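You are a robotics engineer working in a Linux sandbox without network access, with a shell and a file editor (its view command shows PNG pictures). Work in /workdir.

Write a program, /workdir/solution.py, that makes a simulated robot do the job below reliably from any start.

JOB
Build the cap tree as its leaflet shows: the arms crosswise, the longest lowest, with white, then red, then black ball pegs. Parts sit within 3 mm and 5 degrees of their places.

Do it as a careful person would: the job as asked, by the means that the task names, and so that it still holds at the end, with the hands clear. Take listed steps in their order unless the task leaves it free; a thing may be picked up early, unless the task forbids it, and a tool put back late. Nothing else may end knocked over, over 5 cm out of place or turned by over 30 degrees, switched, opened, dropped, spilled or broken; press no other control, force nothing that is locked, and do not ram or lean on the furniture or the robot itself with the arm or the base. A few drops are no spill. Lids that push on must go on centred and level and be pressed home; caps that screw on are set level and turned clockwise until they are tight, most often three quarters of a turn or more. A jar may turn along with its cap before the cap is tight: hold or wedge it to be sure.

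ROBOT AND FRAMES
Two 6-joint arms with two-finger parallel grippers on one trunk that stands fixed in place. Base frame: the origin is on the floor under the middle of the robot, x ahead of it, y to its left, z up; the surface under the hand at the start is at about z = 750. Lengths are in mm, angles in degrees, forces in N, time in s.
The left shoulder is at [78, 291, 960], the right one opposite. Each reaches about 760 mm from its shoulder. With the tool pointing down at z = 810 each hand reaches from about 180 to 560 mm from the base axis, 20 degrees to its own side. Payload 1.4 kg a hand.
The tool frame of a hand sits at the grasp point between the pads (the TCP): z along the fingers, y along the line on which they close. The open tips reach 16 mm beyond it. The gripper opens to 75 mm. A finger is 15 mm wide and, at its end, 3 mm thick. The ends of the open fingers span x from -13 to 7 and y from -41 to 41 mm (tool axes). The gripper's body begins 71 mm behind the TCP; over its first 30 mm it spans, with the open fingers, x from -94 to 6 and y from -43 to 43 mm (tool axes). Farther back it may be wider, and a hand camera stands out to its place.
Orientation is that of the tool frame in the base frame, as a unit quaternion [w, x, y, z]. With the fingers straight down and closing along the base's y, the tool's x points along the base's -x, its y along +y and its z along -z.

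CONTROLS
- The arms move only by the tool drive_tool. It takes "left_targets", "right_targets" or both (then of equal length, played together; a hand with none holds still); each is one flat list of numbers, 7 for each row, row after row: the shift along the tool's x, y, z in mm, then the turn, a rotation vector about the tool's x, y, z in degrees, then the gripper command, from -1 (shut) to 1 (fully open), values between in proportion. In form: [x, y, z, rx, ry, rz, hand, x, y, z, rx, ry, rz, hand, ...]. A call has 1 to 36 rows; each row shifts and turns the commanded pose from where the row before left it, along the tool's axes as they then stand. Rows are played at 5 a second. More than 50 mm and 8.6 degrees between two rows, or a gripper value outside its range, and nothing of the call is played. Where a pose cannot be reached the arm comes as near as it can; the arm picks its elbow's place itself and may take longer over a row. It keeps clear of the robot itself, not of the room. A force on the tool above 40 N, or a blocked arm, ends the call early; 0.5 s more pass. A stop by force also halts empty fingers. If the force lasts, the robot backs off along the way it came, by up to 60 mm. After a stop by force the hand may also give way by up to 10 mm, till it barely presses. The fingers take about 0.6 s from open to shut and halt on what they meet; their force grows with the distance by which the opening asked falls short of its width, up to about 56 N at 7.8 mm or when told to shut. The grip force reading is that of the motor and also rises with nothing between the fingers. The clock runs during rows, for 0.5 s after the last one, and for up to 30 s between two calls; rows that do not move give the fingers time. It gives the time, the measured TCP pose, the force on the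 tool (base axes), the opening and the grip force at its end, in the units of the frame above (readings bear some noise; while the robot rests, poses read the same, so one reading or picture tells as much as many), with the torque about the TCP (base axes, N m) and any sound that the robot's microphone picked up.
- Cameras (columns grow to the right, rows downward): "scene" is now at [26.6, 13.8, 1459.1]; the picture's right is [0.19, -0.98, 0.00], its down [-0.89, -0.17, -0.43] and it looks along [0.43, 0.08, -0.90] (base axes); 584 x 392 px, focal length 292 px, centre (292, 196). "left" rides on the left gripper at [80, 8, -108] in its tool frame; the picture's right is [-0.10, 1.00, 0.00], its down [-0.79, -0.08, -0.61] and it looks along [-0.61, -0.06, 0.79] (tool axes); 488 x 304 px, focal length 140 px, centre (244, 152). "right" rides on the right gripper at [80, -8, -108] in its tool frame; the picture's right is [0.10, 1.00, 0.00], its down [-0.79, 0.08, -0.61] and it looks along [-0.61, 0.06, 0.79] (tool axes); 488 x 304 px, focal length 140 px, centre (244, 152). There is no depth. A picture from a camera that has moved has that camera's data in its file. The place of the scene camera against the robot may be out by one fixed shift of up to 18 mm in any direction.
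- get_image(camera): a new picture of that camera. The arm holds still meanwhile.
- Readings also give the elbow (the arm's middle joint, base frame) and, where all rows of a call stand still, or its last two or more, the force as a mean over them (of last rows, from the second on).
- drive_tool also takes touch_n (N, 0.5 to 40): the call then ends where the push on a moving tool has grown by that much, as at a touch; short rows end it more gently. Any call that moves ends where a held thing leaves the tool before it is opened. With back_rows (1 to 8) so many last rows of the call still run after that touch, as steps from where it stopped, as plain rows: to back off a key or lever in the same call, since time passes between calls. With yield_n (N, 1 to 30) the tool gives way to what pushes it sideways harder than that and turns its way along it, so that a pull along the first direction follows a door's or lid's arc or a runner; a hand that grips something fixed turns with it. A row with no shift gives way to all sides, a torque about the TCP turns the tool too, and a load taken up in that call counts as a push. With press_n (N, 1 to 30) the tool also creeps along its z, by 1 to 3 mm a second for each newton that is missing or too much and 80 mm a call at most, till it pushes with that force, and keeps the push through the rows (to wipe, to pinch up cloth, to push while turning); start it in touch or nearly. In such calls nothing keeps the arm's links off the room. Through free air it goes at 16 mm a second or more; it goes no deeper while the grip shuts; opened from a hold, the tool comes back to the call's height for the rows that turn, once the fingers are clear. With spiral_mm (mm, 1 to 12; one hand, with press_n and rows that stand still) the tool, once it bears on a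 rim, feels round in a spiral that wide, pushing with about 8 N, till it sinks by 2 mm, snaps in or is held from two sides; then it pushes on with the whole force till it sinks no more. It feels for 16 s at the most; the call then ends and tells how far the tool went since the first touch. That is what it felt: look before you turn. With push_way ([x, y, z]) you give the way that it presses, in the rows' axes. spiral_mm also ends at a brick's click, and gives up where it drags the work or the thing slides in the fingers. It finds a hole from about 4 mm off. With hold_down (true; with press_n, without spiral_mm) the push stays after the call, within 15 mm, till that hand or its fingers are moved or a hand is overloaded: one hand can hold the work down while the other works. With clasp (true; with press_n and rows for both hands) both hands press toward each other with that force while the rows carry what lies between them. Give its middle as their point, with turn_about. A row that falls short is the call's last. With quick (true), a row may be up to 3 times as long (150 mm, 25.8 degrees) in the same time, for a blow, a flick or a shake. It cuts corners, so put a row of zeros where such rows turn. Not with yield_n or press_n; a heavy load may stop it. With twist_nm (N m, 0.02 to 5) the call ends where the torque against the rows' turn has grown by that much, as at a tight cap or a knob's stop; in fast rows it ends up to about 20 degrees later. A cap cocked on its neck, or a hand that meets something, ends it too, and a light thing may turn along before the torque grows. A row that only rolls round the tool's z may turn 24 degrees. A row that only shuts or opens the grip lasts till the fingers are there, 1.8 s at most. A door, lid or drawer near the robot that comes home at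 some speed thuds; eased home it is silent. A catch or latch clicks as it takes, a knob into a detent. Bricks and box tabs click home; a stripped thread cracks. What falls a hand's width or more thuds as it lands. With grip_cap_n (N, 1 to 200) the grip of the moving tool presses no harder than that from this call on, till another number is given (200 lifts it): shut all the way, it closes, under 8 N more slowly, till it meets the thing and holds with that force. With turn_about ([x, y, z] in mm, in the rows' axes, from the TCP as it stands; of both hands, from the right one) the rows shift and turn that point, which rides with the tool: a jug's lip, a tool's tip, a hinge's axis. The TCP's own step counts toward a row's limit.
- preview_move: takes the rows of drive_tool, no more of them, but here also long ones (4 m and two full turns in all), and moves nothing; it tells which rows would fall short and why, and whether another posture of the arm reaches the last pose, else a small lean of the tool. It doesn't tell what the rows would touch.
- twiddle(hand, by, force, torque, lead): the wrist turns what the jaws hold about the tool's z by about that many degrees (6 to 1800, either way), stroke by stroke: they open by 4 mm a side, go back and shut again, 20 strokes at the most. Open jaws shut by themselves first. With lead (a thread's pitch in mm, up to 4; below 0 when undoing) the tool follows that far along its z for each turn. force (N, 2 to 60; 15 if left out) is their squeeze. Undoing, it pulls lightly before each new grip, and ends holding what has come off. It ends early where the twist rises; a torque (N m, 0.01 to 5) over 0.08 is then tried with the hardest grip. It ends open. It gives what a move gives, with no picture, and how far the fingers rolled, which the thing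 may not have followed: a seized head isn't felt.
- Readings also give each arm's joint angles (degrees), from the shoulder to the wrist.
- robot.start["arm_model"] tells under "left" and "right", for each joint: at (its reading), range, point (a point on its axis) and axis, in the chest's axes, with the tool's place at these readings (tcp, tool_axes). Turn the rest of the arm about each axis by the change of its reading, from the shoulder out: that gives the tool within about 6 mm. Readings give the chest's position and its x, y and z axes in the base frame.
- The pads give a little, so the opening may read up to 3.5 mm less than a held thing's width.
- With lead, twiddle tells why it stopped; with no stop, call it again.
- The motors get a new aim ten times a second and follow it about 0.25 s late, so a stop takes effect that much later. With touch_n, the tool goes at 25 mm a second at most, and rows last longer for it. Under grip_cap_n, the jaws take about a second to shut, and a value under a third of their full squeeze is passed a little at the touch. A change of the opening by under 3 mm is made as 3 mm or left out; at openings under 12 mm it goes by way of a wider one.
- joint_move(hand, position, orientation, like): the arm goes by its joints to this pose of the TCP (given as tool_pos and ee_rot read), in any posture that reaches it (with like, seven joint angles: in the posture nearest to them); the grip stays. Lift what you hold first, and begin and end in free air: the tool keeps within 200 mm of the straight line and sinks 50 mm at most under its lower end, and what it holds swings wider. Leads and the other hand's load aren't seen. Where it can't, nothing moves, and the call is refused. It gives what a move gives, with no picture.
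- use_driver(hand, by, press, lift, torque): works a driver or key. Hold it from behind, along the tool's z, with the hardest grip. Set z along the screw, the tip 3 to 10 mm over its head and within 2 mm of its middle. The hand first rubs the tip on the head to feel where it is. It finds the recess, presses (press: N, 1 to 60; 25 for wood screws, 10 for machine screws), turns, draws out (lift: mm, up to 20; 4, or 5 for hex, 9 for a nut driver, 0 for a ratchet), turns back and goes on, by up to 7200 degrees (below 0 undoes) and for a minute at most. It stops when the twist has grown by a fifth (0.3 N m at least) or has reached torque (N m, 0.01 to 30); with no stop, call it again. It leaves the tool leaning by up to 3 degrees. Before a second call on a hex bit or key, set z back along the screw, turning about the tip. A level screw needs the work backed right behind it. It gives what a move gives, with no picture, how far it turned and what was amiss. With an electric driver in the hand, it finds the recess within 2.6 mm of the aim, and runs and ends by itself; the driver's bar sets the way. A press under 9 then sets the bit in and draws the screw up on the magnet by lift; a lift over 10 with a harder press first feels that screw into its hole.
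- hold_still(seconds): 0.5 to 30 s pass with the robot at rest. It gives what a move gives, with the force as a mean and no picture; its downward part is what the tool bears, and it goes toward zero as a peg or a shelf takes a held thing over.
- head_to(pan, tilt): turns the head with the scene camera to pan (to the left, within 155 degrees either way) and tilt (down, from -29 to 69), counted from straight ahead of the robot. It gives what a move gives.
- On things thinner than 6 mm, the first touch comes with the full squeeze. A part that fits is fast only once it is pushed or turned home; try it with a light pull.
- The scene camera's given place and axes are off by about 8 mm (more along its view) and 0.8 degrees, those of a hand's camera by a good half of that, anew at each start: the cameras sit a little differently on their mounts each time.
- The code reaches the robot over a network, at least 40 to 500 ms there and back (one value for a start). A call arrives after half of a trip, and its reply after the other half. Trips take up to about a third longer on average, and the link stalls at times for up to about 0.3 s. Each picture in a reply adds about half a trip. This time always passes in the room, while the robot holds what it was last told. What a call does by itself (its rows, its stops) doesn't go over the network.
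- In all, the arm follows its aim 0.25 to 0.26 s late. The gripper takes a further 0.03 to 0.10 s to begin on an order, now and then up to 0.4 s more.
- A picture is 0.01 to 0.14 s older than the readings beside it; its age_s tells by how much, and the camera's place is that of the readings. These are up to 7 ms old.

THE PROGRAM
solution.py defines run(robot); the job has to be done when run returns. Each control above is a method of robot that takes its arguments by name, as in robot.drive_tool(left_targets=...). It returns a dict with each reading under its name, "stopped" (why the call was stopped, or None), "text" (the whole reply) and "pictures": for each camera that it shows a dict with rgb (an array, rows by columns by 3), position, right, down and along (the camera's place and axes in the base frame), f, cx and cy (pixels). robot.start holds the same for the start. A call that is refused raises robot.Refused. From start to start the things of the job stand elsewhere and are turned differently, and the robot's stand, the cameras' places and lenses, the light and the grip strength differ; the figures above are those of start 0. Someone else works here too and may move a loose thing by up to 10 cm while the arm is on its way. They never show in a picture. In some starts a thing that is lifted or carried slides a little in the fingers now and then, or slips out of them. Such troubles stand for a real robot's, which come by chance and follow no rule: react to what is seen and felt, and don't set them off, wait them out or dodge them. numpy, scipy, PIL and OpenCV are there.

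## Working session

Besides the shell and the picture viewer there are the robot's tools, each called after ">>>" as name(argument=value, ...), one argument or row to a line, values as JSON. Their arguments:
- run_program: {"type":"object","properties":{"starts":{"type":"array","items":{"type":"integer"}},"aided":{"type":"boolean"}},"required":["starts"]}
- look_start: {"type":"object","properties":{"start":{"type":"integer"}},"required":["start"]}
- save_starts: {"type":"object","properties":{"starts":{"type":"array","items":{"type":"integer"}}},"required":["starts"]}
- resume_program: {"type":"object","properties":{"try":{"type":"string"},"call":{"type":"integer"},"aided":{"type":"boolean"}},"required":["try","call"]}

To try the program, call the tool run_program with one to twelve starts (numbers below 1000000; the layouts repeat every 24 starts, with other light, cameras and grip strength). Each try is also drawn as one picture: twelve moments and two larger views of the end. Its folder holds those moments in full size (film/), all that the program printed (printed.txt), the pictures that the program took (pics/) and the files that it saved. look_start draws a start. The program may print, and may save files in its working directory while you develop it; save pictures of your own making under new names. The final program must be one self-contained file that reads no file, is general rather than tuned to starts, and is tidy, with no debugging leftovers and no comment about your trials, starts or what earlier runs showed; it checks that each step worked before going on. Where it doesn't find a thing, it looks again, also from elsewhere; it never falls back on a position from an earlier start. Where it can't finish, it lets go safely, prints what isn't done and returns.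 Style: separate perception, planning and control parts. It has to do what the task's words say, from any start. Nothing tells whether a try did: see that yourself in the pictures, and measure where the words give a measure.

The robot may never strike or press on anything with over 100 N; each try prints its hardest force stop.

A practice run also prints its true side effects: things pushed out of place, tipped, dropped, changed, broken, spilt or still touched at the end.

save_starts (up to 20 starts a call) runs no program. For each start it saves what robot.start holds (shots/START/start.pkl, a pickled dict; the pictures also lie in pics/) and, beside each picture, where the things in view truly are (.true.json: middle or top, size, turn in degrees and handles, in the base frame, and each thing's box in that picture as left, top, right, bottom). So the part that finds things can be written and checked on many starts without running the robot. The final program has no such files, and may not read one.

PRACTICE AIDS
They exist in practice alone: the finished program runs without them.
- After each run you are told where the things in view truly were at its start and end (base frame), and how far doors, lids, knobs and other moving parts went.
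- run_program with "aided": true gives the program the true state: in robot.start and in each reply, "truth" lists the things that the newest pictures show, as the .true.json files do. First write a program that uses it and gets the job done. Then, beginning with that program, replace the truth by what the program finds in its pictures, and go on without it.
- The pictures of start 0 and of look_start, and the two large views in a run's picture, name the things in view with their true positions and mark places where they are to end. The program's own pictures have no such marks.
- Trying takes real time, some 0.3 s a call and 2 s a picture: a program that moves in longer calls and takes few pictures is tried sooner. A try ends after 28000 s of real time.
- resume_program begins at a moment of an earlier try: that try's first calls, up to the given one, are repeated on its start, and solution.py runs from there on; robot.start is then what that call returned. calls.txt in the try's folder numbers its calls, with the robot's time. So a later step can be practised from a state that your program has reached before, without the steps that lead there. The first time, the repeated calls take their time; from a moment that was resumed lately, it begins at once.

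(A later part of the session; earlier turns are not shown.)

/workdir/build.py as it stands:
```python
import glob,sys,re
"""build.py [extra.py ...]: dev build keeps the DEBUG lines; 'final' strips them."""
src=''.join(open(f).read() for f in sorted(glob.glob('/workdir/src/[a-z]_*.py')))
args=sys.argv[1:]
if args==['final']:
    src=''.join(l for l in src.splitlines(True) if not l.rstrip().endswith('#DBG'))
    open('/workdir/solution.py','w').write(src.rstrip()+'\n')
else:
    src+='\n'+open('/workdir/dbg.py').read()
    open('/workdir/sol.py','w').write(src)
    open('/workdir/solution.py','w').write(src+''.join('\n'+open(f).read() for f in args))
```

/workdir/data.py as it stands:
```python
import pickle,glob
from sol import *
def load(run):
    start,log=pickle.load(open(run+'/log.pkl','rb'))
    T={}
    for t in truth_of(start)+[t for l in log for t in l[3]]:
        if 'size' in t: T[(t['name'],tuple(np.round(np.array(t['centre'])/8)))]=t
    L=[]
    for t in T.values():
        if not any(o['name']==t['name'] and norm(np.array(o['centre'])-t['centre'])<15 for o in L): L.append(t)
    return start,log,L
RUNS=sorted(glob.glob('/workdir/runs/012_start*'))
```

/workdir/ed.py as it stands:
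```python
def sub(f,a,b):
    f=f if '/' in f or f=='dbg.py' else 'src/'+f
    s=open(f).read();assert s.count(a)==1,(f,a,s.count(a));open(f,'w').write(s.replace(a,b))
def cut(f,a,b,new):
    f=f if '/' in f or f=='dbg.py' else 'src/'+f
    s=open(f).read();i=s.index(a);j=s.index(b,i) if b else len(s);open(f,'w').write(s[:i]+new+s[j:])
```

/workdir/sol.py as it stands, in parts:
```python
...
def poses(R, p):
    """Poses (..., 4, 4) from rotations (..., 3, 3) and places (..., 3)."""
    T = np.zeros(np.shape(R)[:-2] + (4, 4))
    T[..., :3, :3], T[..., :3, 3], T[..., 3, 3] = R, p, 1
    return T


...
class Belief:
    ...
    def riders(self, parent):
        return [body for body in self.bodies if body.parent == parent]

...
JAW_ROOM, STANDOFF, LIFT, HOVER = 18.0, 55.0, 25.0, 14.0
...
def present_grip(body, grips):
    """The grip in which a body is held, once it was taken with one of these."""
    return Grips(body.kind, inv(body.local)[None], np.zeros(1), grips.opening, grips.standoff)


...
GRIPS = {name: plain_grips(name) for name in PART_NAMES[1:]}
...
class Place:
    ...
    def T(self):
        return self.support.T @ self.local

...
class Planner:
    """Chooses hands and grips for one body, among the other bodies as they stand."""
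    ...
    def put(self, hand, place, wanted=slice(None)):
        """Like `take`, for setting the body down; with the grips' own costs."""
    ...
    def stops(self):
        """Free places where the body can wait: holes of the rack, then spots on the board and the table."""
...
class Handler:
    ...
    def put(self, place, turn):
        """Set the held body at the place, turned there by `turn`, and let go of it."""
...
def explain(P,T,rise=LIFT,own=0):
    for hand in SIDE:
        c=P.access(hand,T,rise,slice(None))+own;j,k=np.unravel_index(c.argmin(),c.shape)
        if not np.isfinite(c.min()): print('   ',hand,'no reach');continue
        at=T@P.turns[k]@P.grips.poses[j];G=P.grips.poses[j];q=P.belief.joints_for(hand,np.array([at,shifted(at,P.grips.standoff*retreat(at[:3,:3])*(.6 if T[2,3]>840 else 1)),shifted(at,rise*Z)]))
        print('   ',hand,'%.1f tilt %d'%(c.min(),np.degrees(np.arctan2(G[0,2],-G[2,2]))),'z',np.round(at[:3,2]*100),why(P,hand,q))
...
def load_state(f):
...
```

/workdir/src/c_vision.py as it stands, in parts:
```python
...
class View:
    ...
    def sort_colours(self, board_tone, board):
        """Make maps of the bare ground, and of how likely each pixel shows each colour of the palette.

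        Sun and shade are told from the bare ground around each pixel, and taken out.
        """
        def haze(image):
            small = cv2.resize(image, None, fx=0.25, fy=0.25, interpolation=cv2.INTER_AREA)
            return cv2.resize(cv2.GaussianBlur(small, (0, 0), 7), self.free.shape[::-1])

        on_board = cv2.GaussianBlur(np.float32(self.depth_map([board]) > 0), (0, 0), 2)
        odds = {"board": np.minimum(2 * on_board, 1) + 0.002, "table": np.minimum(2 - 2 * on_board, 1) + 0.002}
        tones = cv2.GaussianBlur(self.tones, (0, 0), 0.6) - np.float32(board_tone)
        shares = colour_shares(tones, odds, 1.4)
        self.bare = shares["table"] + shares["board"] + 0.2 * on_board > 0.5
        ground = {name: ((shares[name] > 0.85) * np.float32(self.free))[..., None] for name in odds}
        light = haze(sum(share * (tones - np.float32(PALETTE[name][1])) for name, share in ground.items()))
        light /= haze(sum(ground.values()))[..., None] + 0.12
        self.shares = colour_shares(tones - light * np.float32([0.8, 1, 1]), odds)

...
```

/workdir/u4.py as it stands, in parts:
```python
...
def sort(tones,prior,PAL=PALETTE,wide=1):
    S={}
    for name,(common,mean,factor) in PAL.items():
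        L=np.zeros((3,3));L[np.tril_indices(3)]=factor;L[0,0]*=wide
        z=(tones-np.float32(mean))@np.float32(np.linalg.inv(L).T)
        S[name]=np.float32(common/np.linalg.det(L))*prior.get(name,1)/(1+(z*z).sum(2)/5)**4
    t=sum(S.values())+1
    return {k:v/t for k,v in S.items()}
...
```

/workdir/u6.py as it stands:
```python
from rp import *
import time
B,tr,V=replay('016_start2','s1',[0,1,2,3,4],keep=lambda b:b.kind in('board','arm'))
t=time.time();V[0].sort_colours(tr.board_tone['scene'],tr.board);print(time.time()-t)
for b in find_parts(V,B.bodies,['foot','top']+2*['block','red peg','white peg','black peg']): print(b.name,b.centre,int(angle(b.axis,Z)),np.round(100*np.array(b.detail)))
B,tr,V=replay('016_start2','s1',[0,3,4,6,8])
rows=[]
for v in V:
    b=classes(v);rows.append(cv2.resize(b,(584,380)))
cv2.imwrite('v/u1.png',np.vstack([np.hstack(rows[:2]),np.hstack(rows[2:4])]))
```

View /workdir/v/u1.png

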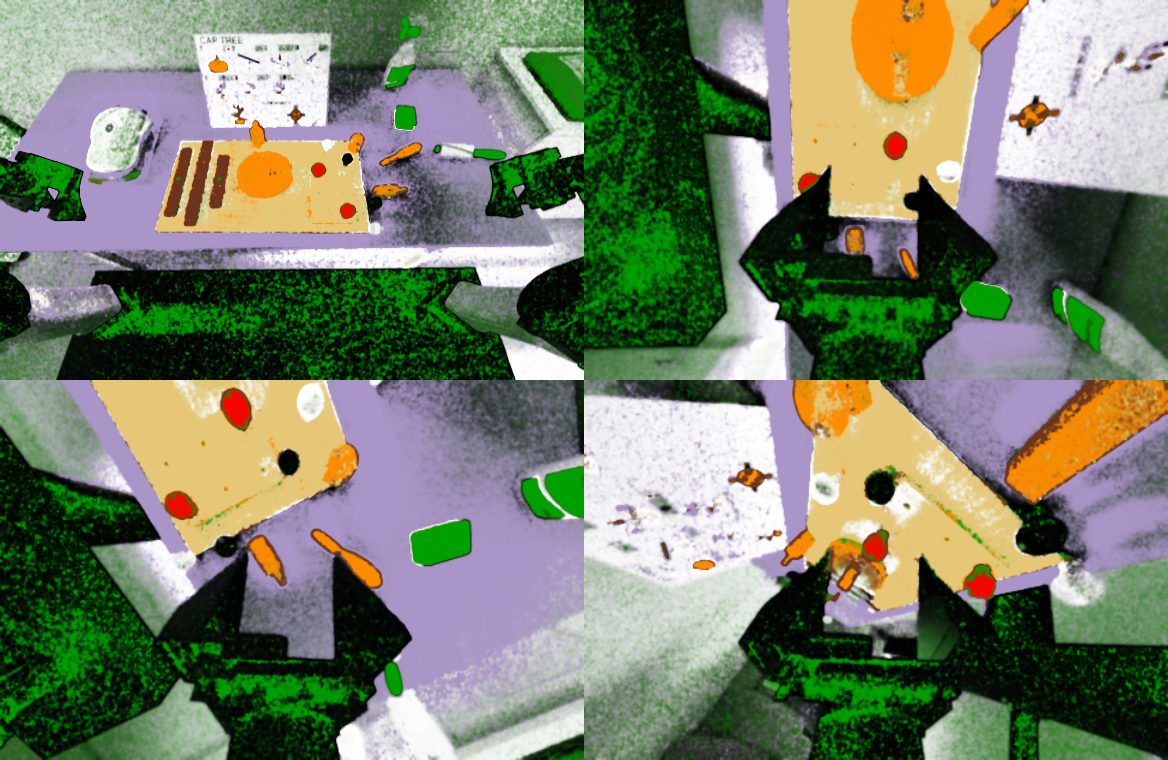

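View /workdir/v/a0.png

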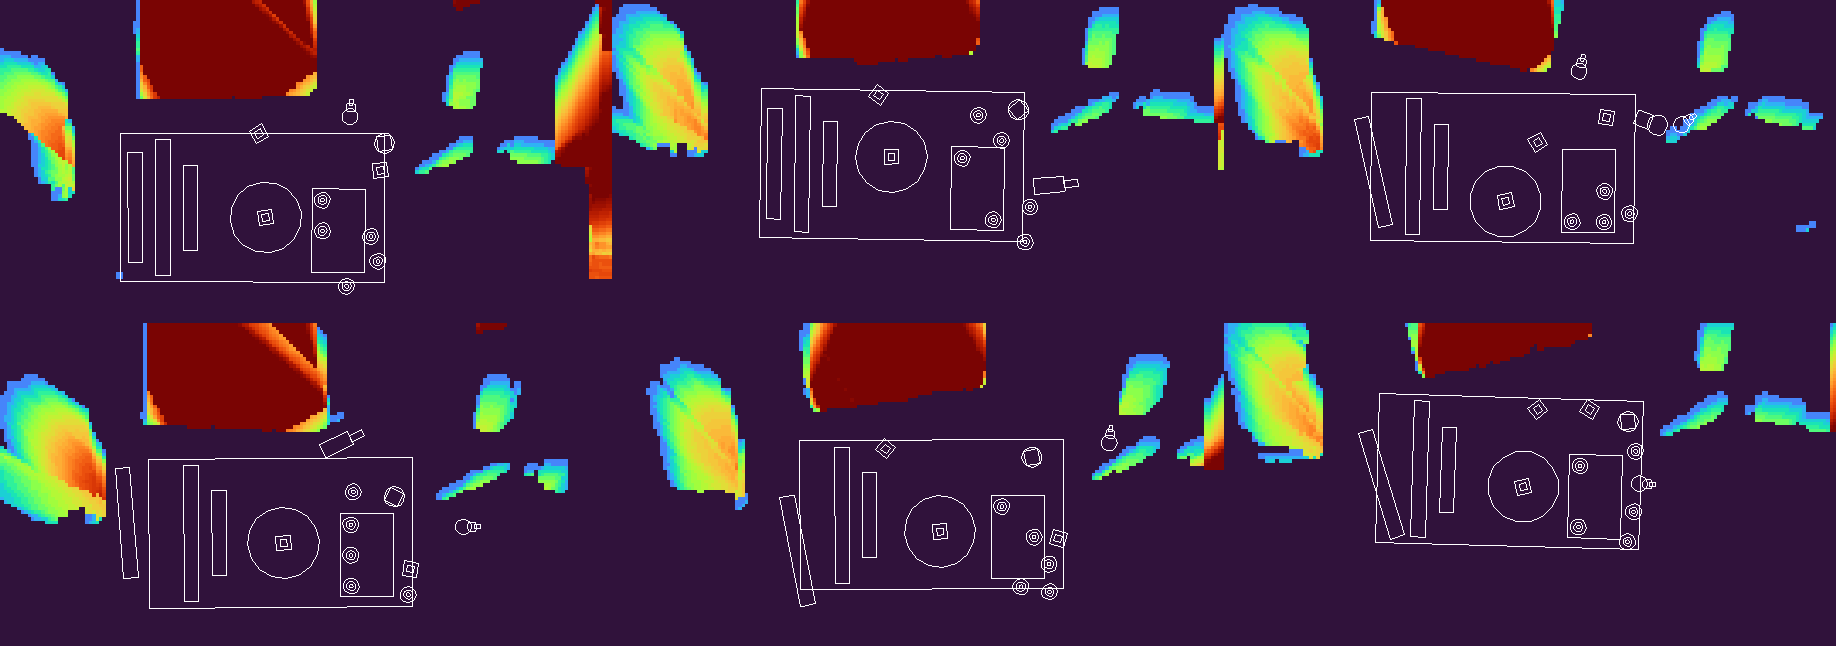

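```bash
cd /workdir && export OMP_NUM_THREADS=1 && cat > p1.py <<'E'
from ed import *
sub('c_vision.py','''        ground = {name: ((shares[name] > 0.85) * np.float32(self.free))[..., None] for name in odds}
''','''        sure = {"board": shares["board"], "table": shares["table"] + np.minimum(shares["black"], 6 * shares["table"])}
        ground = {name: ((share > 0.8) * np.float32(self.free))[..., None] for name, share in sure.items()}
''')
E
python3 p1.py && python3 build.py && python3 u6.py && cat t20.py | cut -c1-250 && python3 t20.py 016 && sed -n '/MOVE white peg/,/TROUBLE the white peg does not/p' runs/016_start6/log.txt | grep -v "^play\|recapture\|in hand" | cut -c1-200 | head -50
```

```text
0.0942070484161377
block [630.8 121.6 803.9] 0 [  73.   83. 3198.]
red peg [ 343.1 -152.1  800. ] 0 [  71.   82. 1548.]
red peg [488.3 -75.3 801. ] 0 [  76.   75. 1562.]
black peg [ 531.1 -168.1  799.9] 0 [  65.   85. 1787.]
white peg [ 591.  -111.   800.7] 0 [  83.   63. 1380.]
top [ 605.1 -205.6  797.9] 1 [  72.   61. 1081.]
white peg [ 292.6 -228.2  791. ] 0 [  59.   71. 1077.]
foot [486.4  91.1 818.8] 0 [  75.   54. 3729.]
block [ 426.3 -288.7  766.1] 87 [  58.   71. 2811.]
black peg [ 374.1 -237.6  786.1] 39 [ 51.  56. 719.]
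import re,glob,numpy as np,sys
from collections import defaultdict
np.set_printoptions(precision=1,suppress=True,linewidth=200)
vec=lambda s:np.array(s.split(),float)
D=defaultdict(list)
for f in sorted(sum((glob.glob('runs/%s_*/log.txt'%a) for a in sys.argv[1:]),[])):
    for part in open(f).read().split('\nMOVE ')[1:]:
        m=re.match(r'(.*?) \[.*griptilt (\d+).* z \[(.*?)\] \[(.*?)\]',part)
        if 'direct' not in part.split('\n')[0]: continue
        z=vec(m[4]);s=z[:2]/np.linalg.norm(z[:2]);c=np.array([-s[1],s[0]])
        R=re.findall(r'ready .*relerr \[(.*?)\]',part);H=re.findall(r'in hand .*?\[(.*?)\]',part);P=re.findall(r'probe .*? off \[(.*?)\]',part)
        if R and H:
            r,h,p=vec(R[0]),vec(H[0]),vec(P[-1]);D[m[1]].append([int(m[2]),r[:2]@s,r[:2]@c,r[2],h[:2]@s,p[:2]@s,len(P)-1,int(f.split('start')[1].split('/')[0])])
print('tilt along across z | fit-along | final-along misses')
for k,v in D.items():
    v=np.array(v);print(k,len(v),'mean',v.mean(0)[:7],'sd',v.std(0)[1:6],'first-try',(v[:,6]==0).mean().round(2))
    if k=='white peg' and len(sys.argv)<4: print(v[v[:,0].argsort()])
tilt along across z | fit-along | final-along misses
long arm 8 mean [24.2  1.3 -0.3 -0.8 -0.3  1.1  0.2] sd [0.5 0.9 0.8 0.4 0.4] first-try 0.75
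block 13 mean [38.9  0.6 -0.5  0.2  0.1  0.6  0.1] sd [0.8 0.8 0.6 0.4 0.8] first-try 0.92
white peg 15 mean [35.  -0.8  0.6  0.7 -0.5 -0.8  1.9] sd [1.  1.  0.9 0.4 1.1] first-try 0.53
[[20.   0.6 -0.8  0.  -0.6  0.3  0.   5. ]
 [29.   0.5  0.7  1.3 -1.2 -0.4  0.   0. ]
 [29.  -0.1  0.5  1.3 -0.6 -2.6  3.   1. ]
 [29.  -1.8 -1.6  1.2 -0.4 -1.7  3.   0. ]
 [29.  -0.1  0.3 -0.4 -0.2 -1.1  0.   3. ]
 [29.  -1.6  0.9  1.3  0.6 -1.2  1.   4. ]
 [29.  -0.6  0.8  2.  -0.5  0.1  0.   4. ]
 [29.  -0.2  0.2 -0.8  0.3 -0.6  0.   2. ]
 [29.  -0.6  1.7 -1.  -0.5  0.5  2.   7. ]
 [40.  -2.1  2.6  1.6 -0.9 -0.6  1.   1. ]
 [40.   0.6  0.4  0.6 -0.5 -0.5  0.   3. ]
 [42.  -1.8  1.3  1.8 -0.6 -1.2  0.   2. ]
 [50.  -0.1  0.3  0.3 -0.2  0.1  0.   5. ]
 [50.  -2.3 -0.5  1.5 -1.   0.1 11.   6. ]
 [51.  -1.8  1.4  0.1 -0.5 -3.7  7.   7. ]]
medium arm 6 mean [34.8 -0.3  0.2 -0.1 -0.3  0.4  0.2] sd [1.3 1.  0.8 0.3 0.3] first-try 0.83
red peg 10 mean [38.4 -0.7 -0.2  0.3 -0.1 -0.4  0.7] sd [0.9 0.9 0.7 0.2 0.8] first-try 0.6
short arm 5 mean [39.8 -0.5 -0.  -0.2  0.1  0.4  0. ] sd [0.7 1.  0.4 0.3 0.4] first-try 1.0
top 5 mean [55.8  0.5  0.1  0.2  0.2  0.1  0. ] sd [0.5 0.9 0.4 0.4 0.5] first-try 1.0
black peg 10 mean [49.3 -0.5 -0.2 -0.1 -0.2  0.   0.3] sd [0.8 1.  0.4 0.3 0.5] first-try 0.7
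MOVE white peg [ 409.4 -247.1  802.4] left cost 1.1 direct griptilt 50 op 55 z [ 19. -74. -64.] [ 65. -40. -64.]
look 34 left t343 reg 0.75 bb:70/86 tt:69/47 wp:85/92 rp:86/81 rp:79/76 wp:71/84 bp:85/77 bp:91/83
   confirm q0.85 c0.93 white peg [ 409.  -247.   802.4] tilt 0 err [-5.2  0.9  0.9 -0.   0.6]
look 35 left t346 reg 0.74 bb:71/89 tt:71/32 wp:78/72 rp:85/75 rp:82/70 wp:69/80 bp:78/82 bp:89/81
   confirm q0.79 c0.72 white peg [ 408.7 -246.9  802.4] tilt 0 err [ 7.7 52.9  2.9  0.   0.4]
look 36 left t353 reg 0.71 bb:66/87 tt:67/36 rp:84/79 rp:85/80 wp:70/79 bp:82/75 bp:88/81
   held white peg [ 408.  -247.7  825. ] tilt 0 err [-5.   0.1 -0.6 -0.  -0.3]
look 37 left t361 reg 0.76 bb:84/90 la:86/96 tt:77/59 rp:75/86 rp:88/80 wp:69/93
   watch white peg off [-2.9  0.7 60.1 -0.4 -0.1 -0. ] bt 0.1 true 0 relerr [-1.   1.4  1.9  1.3 -0.7]
look 38 left t365 reg 0.75 bb:70/89 la:90/98 tt:63/66 rp:75/86 rp:81/83 wp:56/92
   watch white peg off [ 2.2 -0.2 25.  -0.3 -0.4 -0. ] bt 0.2 true 0 relerr [-1.1  1.4  1.7  1.3 -1.7]
look 39 left t368 reg 0.78 bb:72/87 la:91/98 tt:66/71 rp:80/86 rp:80/85 wp:66/91
   watch white peg off [ 1.   0.4 16.8 -0.2  0.1 -0. ] bt 0.3 true 0 relerr [-1.   1.   1.5  1.3 -2.2]
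   ready white peg off [-0.2  0.4 14.7  0.1  0.   0. ] bt 0.3 true 0 relerr [-2.2  0.8  1.5  1.3 -1.9]
   probe white peg off [-0.8  0.3  9.6  0.2  0.2  0. ] bt 0.3 true 2 relerr [-1.8  0.6  1.3  1.3  0.1]
look 40 left t376 reg 0.60 bb:74/97 la:89/98 tt:70/58 rp:76/83 rp:81/79 wp:65/96
   watch white peg off [ 0.   1.1 13.2  0.1 -1.4 -0. ] bt 1.4 true 2 relerr [-1.2  1.4  1.2  1.3 -1.1]
MISS white peg 0 0 0
look 41 left t382 reg 0.75 bb:70/78 la:90/98 tt:64/62 rp:77/81 rp:80/75 wp:73/90
   watch white peg off [ 0.2 -1.5 17.  -0.2  0.6  0. ] bt 0.2 true 0 relerr [-1.5  2.   1.6  1.4 -1.7]
   ready white peg off [-0.1  0.  15.3  0.1 -0.1 -0. ] bt 0.2 true 0 relerr [-2.2  1.4  1.9  1.4 -1.8]
   probe white peg off [ 0.8  0.5 11.5  0.  -0.1 -0. ] bt 0.2 true 1 relerr [-2.2  2.9  1.1  1.4 -0.9]
MISS white peg 0 0 0
look 42 left t394 reg 0.77 bb:77/78 la:88/98 tt:69/62 rp:76/85 rp:80/58 wp:62/90
   watch white peg off [ 2.2 -1.7 16.2 -0.1  0.4  0. ] bt 0.2 true 0 relerr [-1.5  1.9  1.7  1.5 -1.7]
   ready white peg off [ 1.3 -0.9 15.7  0.1 -0.2 -0. ] bt 0.2 true 0 relerr [-2.8  1.5  2.1  1.5 -1.8]
   probe white peg off [ 2.  -0.8  9.9 -0.3 -0.  -0. ] bt 0.2 true 2 relerr [-2.   2.8  0.3  1.5 -0. ]
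look 43 left t402 reg 0.60 bb:84/89 la:88/98 tt:76/65 rp:74/85 rp:82/83 wp:51/92
   watch white peg off [ 2.6 -1.3 14.3 -0.2 -1.8  0. ] bt 1.7 true 2 relerr [-1.7  2.4  0.4  1.5 -1.5]
MISS white peg 1.80 0 0
look 44 left t407 reg 0.76 bb:65/83 la:91/98 tt:67/63 rp:75/84 rp:82/77 wp:56/92
   watch white peg off [-1.4  2.3 16.2 -0.1  0.3  0. ] bt 0.1 true 0 relerr [-2.3  2.8  1.5  1.8 -1.7]
   ready white peg off [-1.1  0.5 16.9 -0.1 -0.1 -0. ] bt 0.1 true 0 relerr [-3.1  1.   0.2  1.8 -2. ]
   probe white peg off [-1.7  2.   8.3 -0.1 -0.   0. ] bt 0.1 true 2 relerr [-2.7  2.4  1.6  1.8 -0. ]
look 45 left t414 reg 0.50 bb:78/97 la:90/98 tt:69/60 rp:77/90 rp:80/84 wp:62/96
   watch white peg off [-0.9  1.7 13.  -0.2 -2.   0. ] bt 2.1 true 2 relerr [-2.2  2.3  1.3  1.7 -1.8]
MISS white peg -1.80 0 0
look 46 left t421 reg 0.81 bb:79/80 la:90/98 tt:64/67 rp:81/85 rp:79/82 wp:69/91
   watch white peg off [ 1.8  3.7 14.6  0.1  0.2  0. ] bt 0.2 true 0 relerr [-2.1  2.2  0.6  1.9 -1.8]
   ready white peg off [ 0.4  1.9 14.4  0.2  0.1 -0. ] bt 0.2 true 0 relerr [-3.4  3.2  1.4  1.9 -1.8]
   probe white peg off [ 2.1  1.2  8.4 -0.4 -0.4 -0. ] bt 0.2 true 3 relerr [-3.   1.4  1.4  0.9  1.1]
look 47 left t429 reg 0.58 bb:82/68 la:90/98 wp:66/96
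   watch white peg off [ 2.3  1.1 14.4 -0.2 -2.8  0. ] bt 2.3 true 3 relerr [-3.4  1.2  2.   1.1 -0.8]
MISS white peg 0 1.50 2
look 48 left t437 reg 0.75 bb:69/75 la:89/98 tt:73/60 rp:71/81 rp:82/74 wp:56/89
   watch white peg off [-1.  -2.6 14.7  0.  -0.3  0. ] bt 0.5 true 1 relerr [-2.9  1.4  1.9  1.1 -1.3]
   ready white peg off [ 0.5 -2.2 19.5 -0.3 -0.3  0. ] bt 0.5 true 0 relerr [-3.4  0.9  1.7  1.1 -1.1]
   probe white peg off [-0.6 -1.9  8.2 -0.4 -0.4  0. ] bt 0.5 true 3 relerr [-3.6  0.3  1.4  1.1  2. ]
look 49 left t448 reg 0.53 bb:75/97 la:89/97 tt:67/54 rp:75/84 rp:83/71 wp:48/86
   watch white peg off [ 1.2 -1.  14.3 -0.6 -3.   0. ] bt 2.9 true 3 relerr [-2.2  1.3  2.4  1.4 -0.4]
```

```bash
cd /workdir && python3 - <<'E'
import cv2,numpy as np
ims=[]
for n in (36,39,41,46,52,55):
    a=cv2.imread('runs/016_start6/o%03d_left.jpg'%n)[200:440,370:610];ims.append(cv2.resize(a,None,fx=2,fy=2,interpolation=cv2.INTER_CUBIC))
cv2.imwrite('v/u1.png',np.vstack([np.hstack(ims[:3]),np.hstack(ims[3:])]))
E
sed -n '/MOVE white peg/,/TROUBLE the white peg does not/p' runs/016_start6/log.txt | grep "in hand\|ready\|MISS" | cut -c1-130 | awk 'NR<4||NR>22'
```

```text
   in hand q0.79 c0.59 [-0.7  0.7  0.1  0.7 -0.7 -3.9] False
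   in hand q0.78 c0.61 [-0.8  0.7 -0.   0.4 -0.7 -2.4] False
   in hand q0.76 c0.59 [-1.2  0.9  0.2  0.6 -0.4 -3. ] False
   ready white peg off [ 0.5 -2.2 19.5 -0.3 -0.3  0. ] bt 0.5 true 0 relerr [-3.4  0.9  1.7  1.1 -1.1]
   in hand q0.67 c0.49 [-0.6  0.4  0.1  0.9 -0.5 -5.5] False
MISS white peg 0 -1.50 -2
   in hand q0.75 c0.58 [-0.4  0.7 -0.   0.2  0.2 -1.4] False
   ready white peg off [ 2.5 -2.  16.1 -0.1  0.1  0. ] bt 0.4 true 0 relerr [-3.2  0.   1.6  1.4 -1.9]
   in hand q0.74 c0.57 [-0.5  0.7  0.   0.4 -0.2 -2.7] False
MISS white peg 3.30 0 0
   in hand q0.72 c0.59 [-0.7  0.7  0.1  0.5 -0.3 -4. ] False
   ready white peg off [-1.7  2.5 16.1 -0.1  0.   0. ] bt 0.2 true 0 relerr [-2.7  2.5  1.1  1.3 -1. ]
   in hand q0.79 c0.55 [-0.7  0.8  0.   0.7  0.1 -4.3] False
MISS white peg -3.30 0 0
   ready white peg off [ 2.9  0.1 16.1 -0.  -0.2  0. ] bt 1.2 true 0 relerr [-10.7   4.1  -0.5   1.2 -14.2]
MISS white peg 1.80 1.80 -2
   in hand q0.57 c0.44 [-0.1 -0.8  0.1 -0.  -0.3 -1.1] False
   ready white peg off [-2.  -0.2 17.2 -0.1 -0.2 -0. ] bt 0.1 true 0 relerr [-10.1   3.8  -1.5   1.1 -14.9]
   in hand q0.67 c0.39 [ 0.1 -0.   0.  -0.1 -0.5 -0.4] False
MISS white peg -1.80 -1.80 2
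   in hand q0.65 c0.56 [ 0.2 -0.2  0.1  0.2 -0.8 -1.7] False
   ready white peg off [ 0.1 -3.3 17.2  0.1 -0.3  0. ] bt 0.0 true 0 relerr [-11.    0.6  -0.4   0.8 -15.8]
   in hand q0.66 c0.35 [ 0.3 -0.2  0.1 -0.  -0.7 -0.6] False
MISS white peg 1.80 -1.80 0
   in hand q0.62 c0.43 [ 0.3 -0.4  0.2 -0.1 -0.2  0.1] False
   ready white peg off [ 0.3  1.7 17.6 -0.2 -0.3  0. ] bt 0.1 true 0 relerr [-11.9   2.8  -0.8   1.  -15.7]
   in hand q0.71 c0.41 [ 0.1 -0.1  0.1  0.2 -0.2 -0.6] False
MISS white peg -1.80 1.80 0
```

View /workdir/v/u1.png

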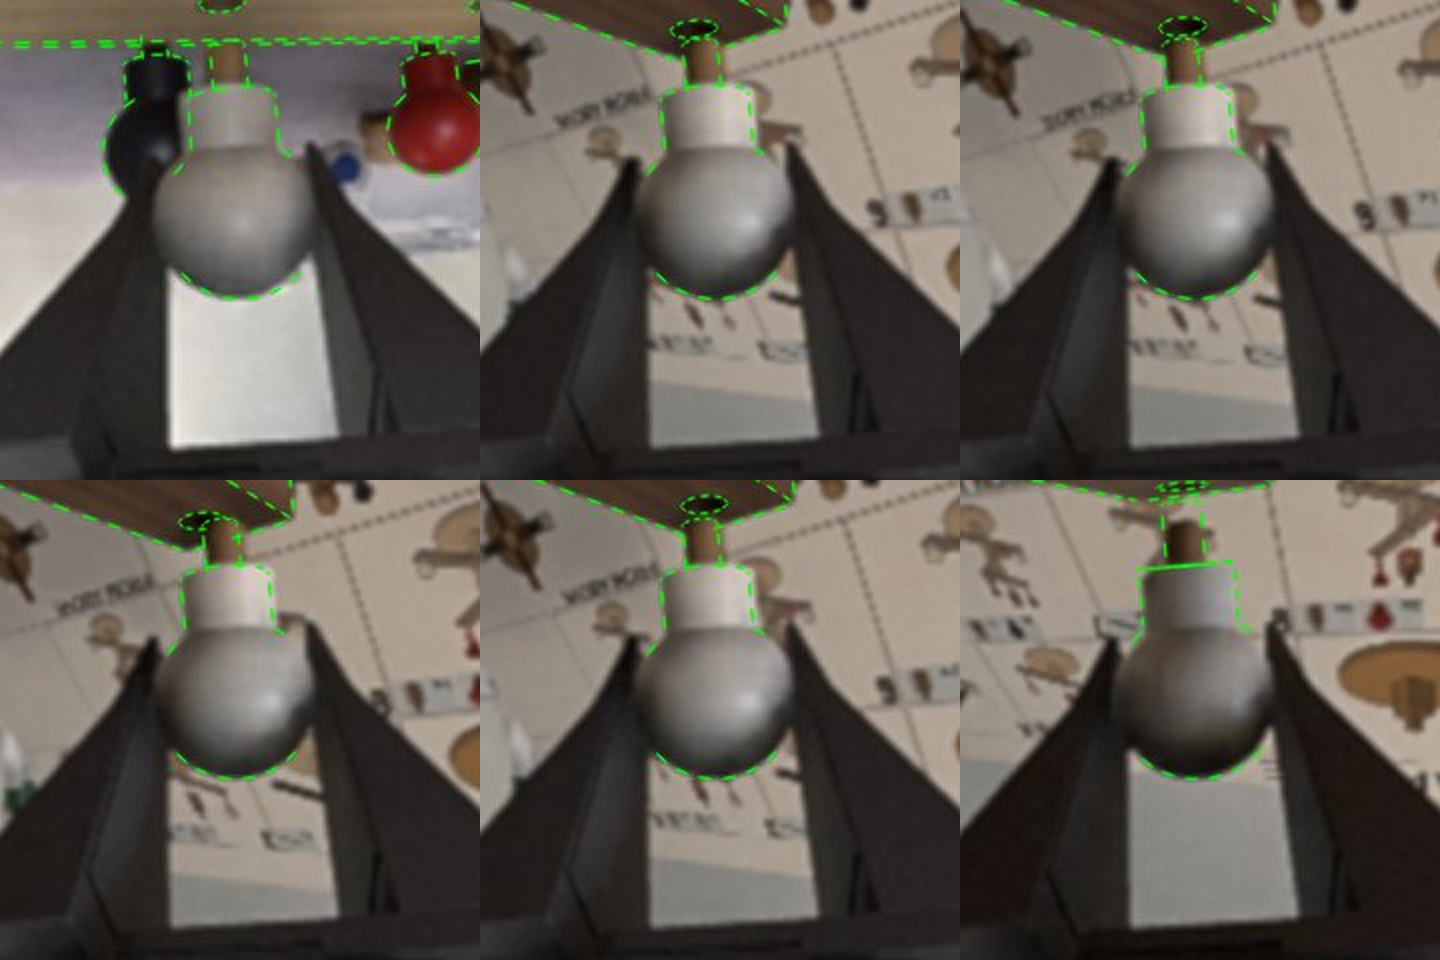

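```bash
cd /workdir && export OMP_NUM_THREADS=1 && ls runs/016_start6/*.pkl && cat > u7.py <<'E'
from sol import *
B,C,S,places=load_state('runs/016_start6/statet60.pkl');b=B.riders('left')[0];g=present_grip(b,GRIPS[b.name]);print(b.name,np.round(g.poses[0],2)*10,B.opening,g.seat)
P=Planner(B,S,B.bodies,b,g);n=0
for s in islice(P.stops(),40):
    c=P.put('left',s);print(s.T[:3,3],s.depth,'%.1f'%c.min(),np.isfinite(c).sum(),end=' | ')
    if np.isfinite(c).any() and n<6: n+=1;print();explain(P,s.T,s.depth+HOVER)
E
python3 u7.py
```

```text
runs/016_start6/states1.pkl
runs/016_start6/statet11.pkl
runs/016_start6/statet60.pkl
white peg [[  2.   -8.9  -4.1 -16. ]
 [ -3.7  -4.6   8.1  50.3]
 [ -9.1  -0.1  -4.2 403.4]
 [  0.    0.    0.   10. ]] {'left': 36.4, 'right': 52.2} [2.2]
[ 337.1 -169.7  760. ] 13.0 35.8 10 | 
    left 33.5 tilt -44 z [ 75. -51. -42.] m45 grip@0 [  88    8 -118] gap -14 (board 41, z 769)
    right 33.5 tilt -44 z [ 75. -51. -42.] m21 grip@0 [  88    8 -118] gap -14 (board 41, z 769)
[ 335.5 -244.7  760. ] 13.0 35.7 9 | 
    left 33.5 tilt -44 z [ 75. -51. -42.] m34 grip@0 [  88    8 -118] gap -14 (board 41, z 769)
    right 33.5 tilt -44 z [ 75. -51. -42.] m21 grip@0 [  88    8 -118] gap -14 (board 41, z 769)
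[ 409.1 -171.2  760. ] 13.0 35.7 9 | 
    left 33.5 tilt -44 z [ 91.  -7. -42.] m30 grip@0 [  88    8 -118] gap -14 (board -3, z 769)
    right 33.5 tilt -44 z [ 91.  -7. -42.] m20 grip@0 [  88    8 -118] gap -14 (board -3, z 769)
[ 407.5 -246.2  760. ] 13.0 44.8 8 | 
    left 42.6 tilt -44 z [ 91.  -7. -42.] m13 grip@0 [  0 -33 -20] gap -17 (black peg -5, z 808)
    right 36.4 tilt -44 z [ 30.  86. -42.] m26 grip@0 [  88    8 -118] gap -14 (board 38, z 769)
[ 481.1 -172.8  760. ] 13.0 193.1 9 | 
    left 190.9 tilt -44 z [ 75. -51. -42.] m33 grip@0 [  88    8 -118] gap -46 (board -12, z 769)
    right 190.9 tilt -44 z [ 75. -51. -42.] m25 grip@0 [  88    8 -118] gap -46 (board -12, z 769)
[ 479.5 -247.7  760. ] 13.0 193.5 6 | 
    left 191.3 tilt -44 z [ 40. -82. -42.] m21 grip@0 [  88    8 -118] gap -46 (board -12, z 769)
    right 33.4 tilt -44 z [ 51.  75. -42.] m35 grip@0 [  88    8 -118] gap -14 (board 22, z 769)
[ 366.9 -414.5  756.3] 0.0 inf 0 | [ 347.3 -467.6  756.3] 0.0 inf 0 | [ 407.7 -396.   756.3] 0.0 inf 0 | [ 433.1 -359.2  756.3] 0.0 inf 0 | [369.  201.8 764.2] 0.0 78.1 2 | [ 376.5 -436.5  756.3] 0.0 inf 0 | [ 427.  -470.1  756.3] 0.0 inf 0 | [ 315.5 -399.4  756.3] 0.0 inf 0 | [548.7 185.2 764.2] 0.0 inf 0 | [ 455.5 -507.1  756.3] 0.0 inf 0 | [ 342.6 -105.9  764.3] 0.0 401.6 2 | [366.9  74.1 764.3] 0.0 333.4 8 | [ 373.7 -382.8  756.3] 0.0 inf 0 | [395.8  64.1 764.3] 0.0 inf 0 | [ 601.3 -129.1  764.3] 0.0 264.8 5 | [ 346.5 -416.2  756.3] 0.0 403.5 3 | [356.5  38.7 764.3] 0.0 250.1 8 | [ 355.3 -464.6  756.3] 0.0 inf 0 | [ 344.6 -484.7  756.3] 0.0 inf 0 | [ 296.6 -465.2  756.3] 0.0 inf 0 | [348.2 -65.7 764.3] 0.0 inf 0 | [ 578.  -152.7  764.3] 0.0 795.4 5 | [ 620.1 -125.2  764.3] 0.0 1515.9 4 | [ 367.  -495.3  756.3] 0.0 inf 0 | [ 439.  -494.6  756.3] 0.0 inf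 0 | [ 446.1 -433.6  756.3] 0.0 inf 0 | [ 548.  -173.   764.3] 0.0 834.0 5 | [339.6 -27.1 764.3] 0.0 inf 0 | [ 473.5 -457.8  756.3] 0.0 inf 0 | [314.8 129.9 764.3] 0.0 320.6 8 | [ 380.3 -110.6  764.3] 0.0 714.1 1 | [330.8 -66.3 764.3] 0.0 241.8 7 | [361.9 -97.3 764.3] 0.0 inf 0 | [ 372.5 -445.   756.3] 0.0 inf 0 | 
```

```bash
cd /workdir && export OMP_NUM_THREADS=1 && cat > u7.py <<'E'
from sol import *
B,C,S,places=load_state('runs/016_start6/statet60.pkl');b=B.riders('left')[0];g=present_grip(b,GRIPS[b.name])
P=Planner(B,S,B.bodies,b,g);L=[(P.put('left',s).min(),i,s) for i,s in enumerate(islice(P.stops(),400)) if not s.depth];L.sort(key=lambda a:a[:2]);print(len(L))
for c,i,s in L[:5]:
    print(i,s.T[:3,3],s.T[:3,2]*10,'%.1f'%c);explain(P,s.T,s.depth+HOVER)
print(np.histogram([s.T[1,3] for _,_,s in L],range(-600,500,100))[0])
E
python3 u7.py
```

```text
394
79 [310.9 205.2 764.2] [ 9.6 -0.2  2.9] 45.7
    left 45.7 tilt -44 z [-13.  19. -97.] m32 grip@0 [-13 -29   8] gap -18 (board -5, z 756)
    right 193.1 tilt -44 z [-24.  77. -59.] m8 grip@0 [ -4 -38 -44] gap -46 (short arm -16, z 768)
335 [311.7 191.7 764.2] [9.3 2.3 2.9] 45.7
    left 45.7 tilt -44 z [-18.  15. -97.] m30 grip@0 [-13 -29   8] gap -18 (board -5, z 756)
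    right no reach
74 [321.4 224.9 764.2] [ 2.3 -9.3  2.9] 45.7
    left 45.7 tilt -44 z [ 15.  18. -97.] m48 grip@0 [-13 -29   8] gap -18 (board -5, z 756)
    right 176.1 tilt -44 z [ 68.  43. -59.] m11 grip@0 [  5 -29  14] gap -44 (board 8, z 740)
126 [355.9 209.3 764.2] [ 9.6 -0.2  2.9] 45.7
    left 45.7 tilt -44 z [-13.  19. -97.] m26 grip@0 [-13 -29   8] gap -18 (board -5, z 756)
    right no reach
333 [361.6 226.  764.2] [-5.  -8.2  2.9] 45.7
    left 45.7 tilt -44 z [ 23.   2. -97.] m32 grip@0 [-13 -29   8] gap -18 (board -5, z 756)
    right 968.8 tilt -44 z [-56.  82.  -8.] m9 grip@0 [  88    8 -118] gap -106 (board -27, z 754); link@2 0 gap -115 (long arm -37, z 837)
[ 10 159  42   0  39  74  49  12   9   0]
```

```bash
cd /workdir && export OMP_NUM_THREADS=1 && ls runs/016_start5/*.pkl; grep -n "MOVE medium\|TROUBLE" runs/016_start5/log.txt | head -5 | cut -c1-200; python3 - <<'E'
import cv2,numpy as np,glob
f=lambda n:glob.glob('runs/016_start5/o%03d_*.jpg'%n)[0]
ims=[cv2.resize(cv2.imread(f(n)),(900,580)) for n in (51,52,53)]
a=cv2.imread('start0/pics/000_scene.png')
import os
b=sorted(glob.glob('runs/016_start5/film/*'));print(b[:3],len(b))
ims.append(cv2.resize(cv2.imread(b[0]),(900,580)))
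cv2.imwrite('v/u1.png',np.vstack([np.hstack(ims[:2]),np.hstack(ims[2:])]))
E
```

```text
runs/016_start5/states1.pkl
runs/016_start5/states10.pkl
runs/016_start5/states11.pkl
runs/016_start5/states12.pkl
runs/016_start5/states2.pkl
runs/016_start5/states3.pkl
runs/016_start5/states4.pkl
runs/016_start5/states5.pkl
runs/016_start5/states6.pkl
runs/016_start5/states7.pkl
runs/016_start5/states8.pkl
runs/016_start5/states9.pkl
runs/016_start5/statet100.pkl
runs/016_start5/statet105.pkl
runs/016_start5/statet50.pkl
runs/016_start5/statet55.pkl
runs/016_start5/statet60.pkl
runs/016_start5/statet65.pkl
runs/016_start5/statet70.pkl
runs/016_start5/statet75.pkl
runs/016_start5/statet80.pkl
runs/016_start5/statet85.pkl
runs/016_start5/statet90.pkl
runs/016_start5/statet95.pkl
333:TROUBLE no way to bring the medium arm to its place
346:MOVE medium arm [372.2 441.9 756.7] left cost 15.9 stop [393.8 203.8 758. ] t0 griptilt 50 op 51 z [ 77.   6. -64.] [ 55. -53. -64.]
349:TROUBLE no free way for the left arm
351:MOVE medium arm [372.2 441.9 756.7] left cost 18.9 stop [393.8 203.8 758. ] t0 griptilt 50 op 51 z [ 77.   6. -64.] [ 55. -53. -64.]
353:TROUBLE no free way for the left arm
['runs/016_start5/film/00_0s.png', 'runs/016_start5/film/01_45s.png', 'runs/016_start5/film/02_93s.png'] 12
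```

View /workdir/v/u1.png

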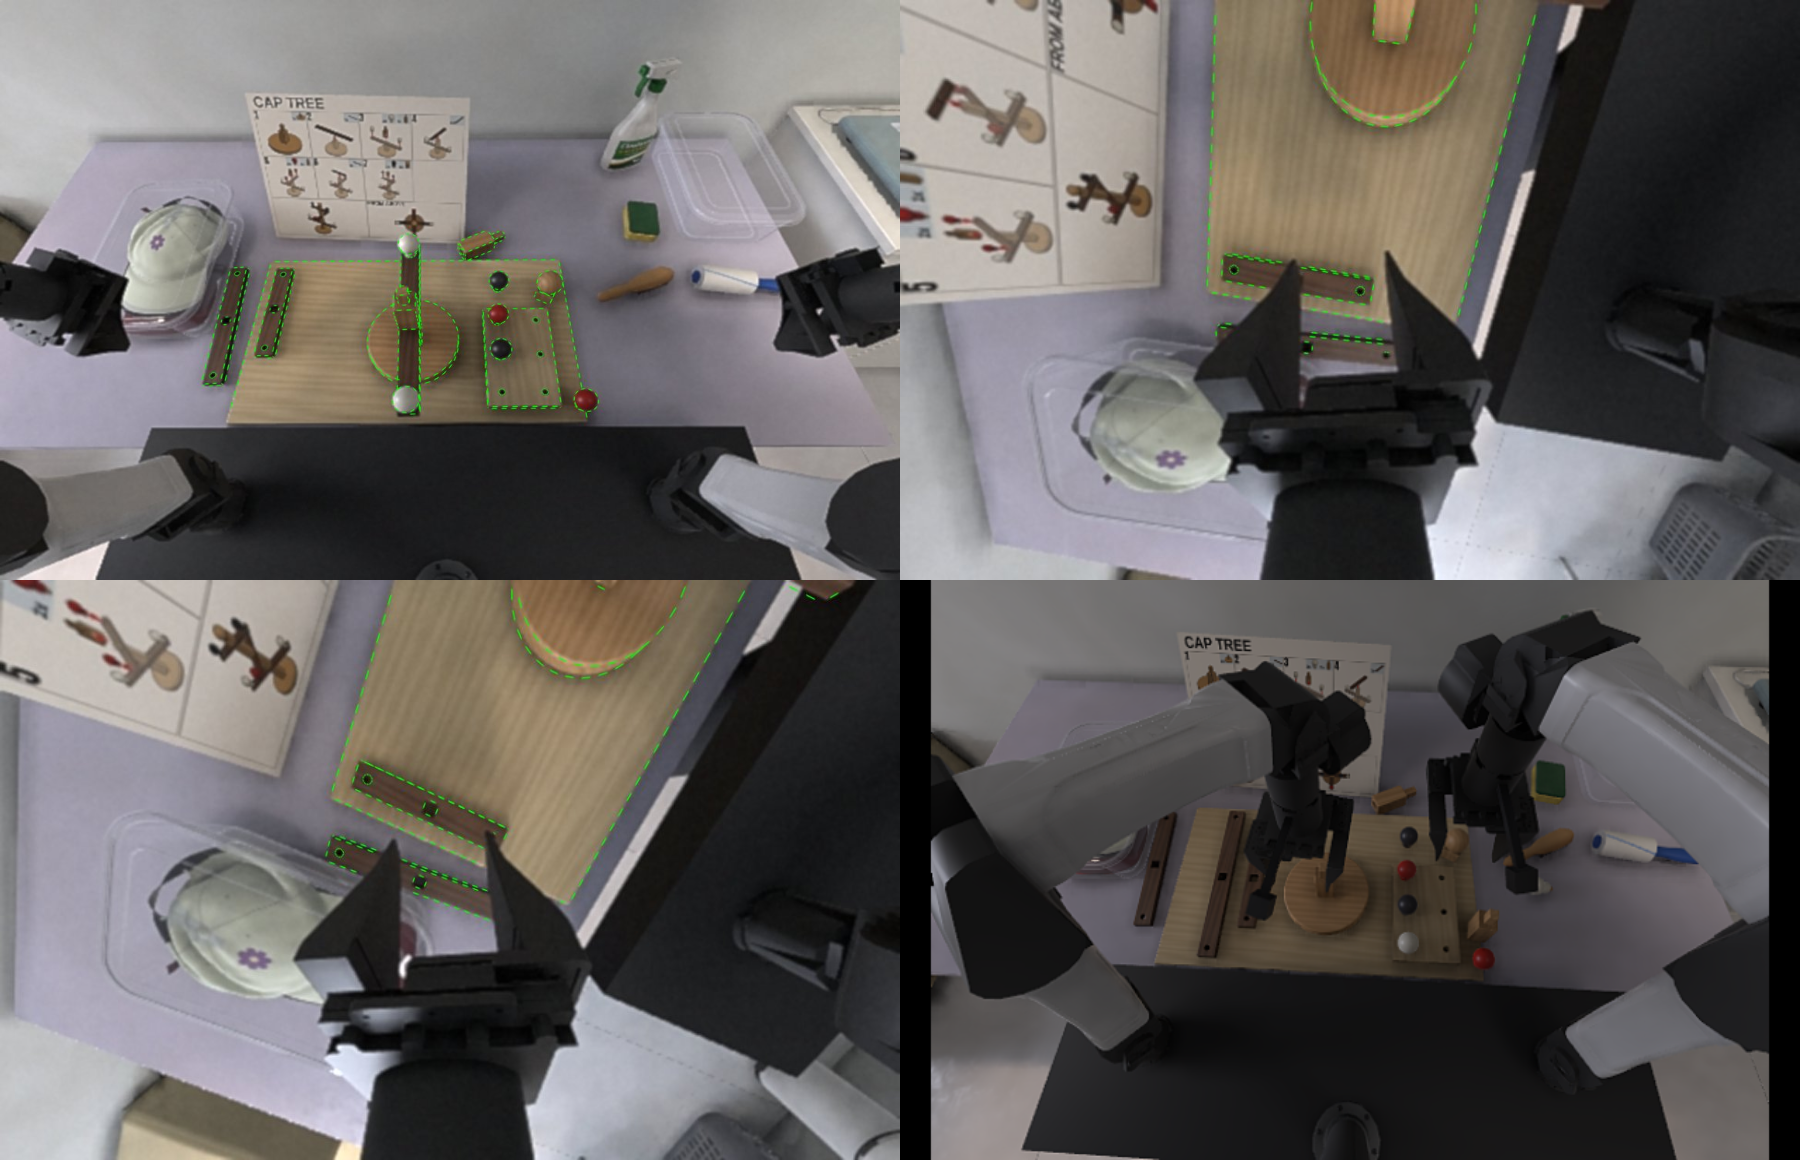

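```bash
cd /workdir && export OMP_NUM_THREADS=1 && python3 - <<'E'
import json,glob
for s in range(24):
    T={}
    for f in glob.glob('shots/%d/pics/*.true.json'%s):
        for t in json.load(open(f))['things']: T[t['name']]=t
    if s==5: print(list(T))
    b=[t for n,t in T.items() if 'box' in n or 'tub' in n or 'lid' in n];m=T['medium arm']
    print(s,'; '.join('%s %s %s y%d'%(t['name'][:9],[int(x) for x in t['centre']],[int(x) for x in t['size']],t['yaw']) for t in b if t['centre'][1]>0),'| ma',[int(x) for x in m['centre']],m['yaw'],m['tilt'])
E
cat t18.py | cut -c1-220
```

```text
0  | ma [365, 395, 765] 0.0 0
1  | ma [515, 445, 765] 0.0 0
2  | ma [472, 341, 765] -1.0 0
3 box lid [663, 558, 850] [233, 367, 15] y-88 | ma [532, 339, 765] -3.0 0
4  | ma [451, 372, 765] -166.0 0
['tree foot', 'long arm', 'ball peg', 'trunk block', 'medium arm', 'short arm', 'tree top', 'cap tree board', 'cap brush']
5  | ma [388, 432, 757] 4.0 0
6 box lid [613, 508, 850] [233, 367, 15] y-88 | ma [465, 295, 765] 0.0 0
7  | ma [515, 345, 765] 0.0 0
8  | ma [365, 295, 765] 0.0 0
9  | ma [371, 445, 765] -1.0 0
10 box lid [563, 458, 850] [233, 367, 15] y-88 | ma [337, 277, 764] -169.0 10
11 box lid [663, 558, 850] [233, 367, 15] y-88 | ma [515, 345, 765] 0.0 0
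12  | ma [479, 355, 765] 17.0 0
13  | ma [404, 444, 765] -2.0 0
14 box lid [613, 558, 850] [233, 367, 15] y-88 | ma [450, 378, 765] 13.0 0
15  | ma [378, 358, 765] 178.0 0
16  | ma [415, 295, 765] 0.0 0
17 box lid [613, 508, 850] [233, 367, 15] y-88 | ma [516, 337, 764] -10.0 10
18  | ma [365, 395, 765] 0.0 0
19  | ma [366, 285, 764] -169.0 10
20  | ma [388, 268, 765] 173.0 0
21  | ma [362, 307, 765] 3.0 0
22  | ma [465, 345, 765] 0.0 0
23  | ma [388, 370, 765] -19.0 0
from data import *
import sys
S=Space();lid=pickle.load(open('v/lid.pkl','rb'))
for n,name in (('29','medium arm'),('41','medium arm'),('38','block')):
    B,C=pickle.load(open('v/state%s.pkl'%n,'rb'));S.set_clutter(C)
    b=max(B.of_kind(name),key=lambda b:b.centre[0]);P=Planner(B,S,B.bodies,b);print(n,b.centre,b.T[:3,0],b.axis,'lid',lid[n][2][:3,3])
    explain(P,b.T);explain(P.rough,b.T)
```

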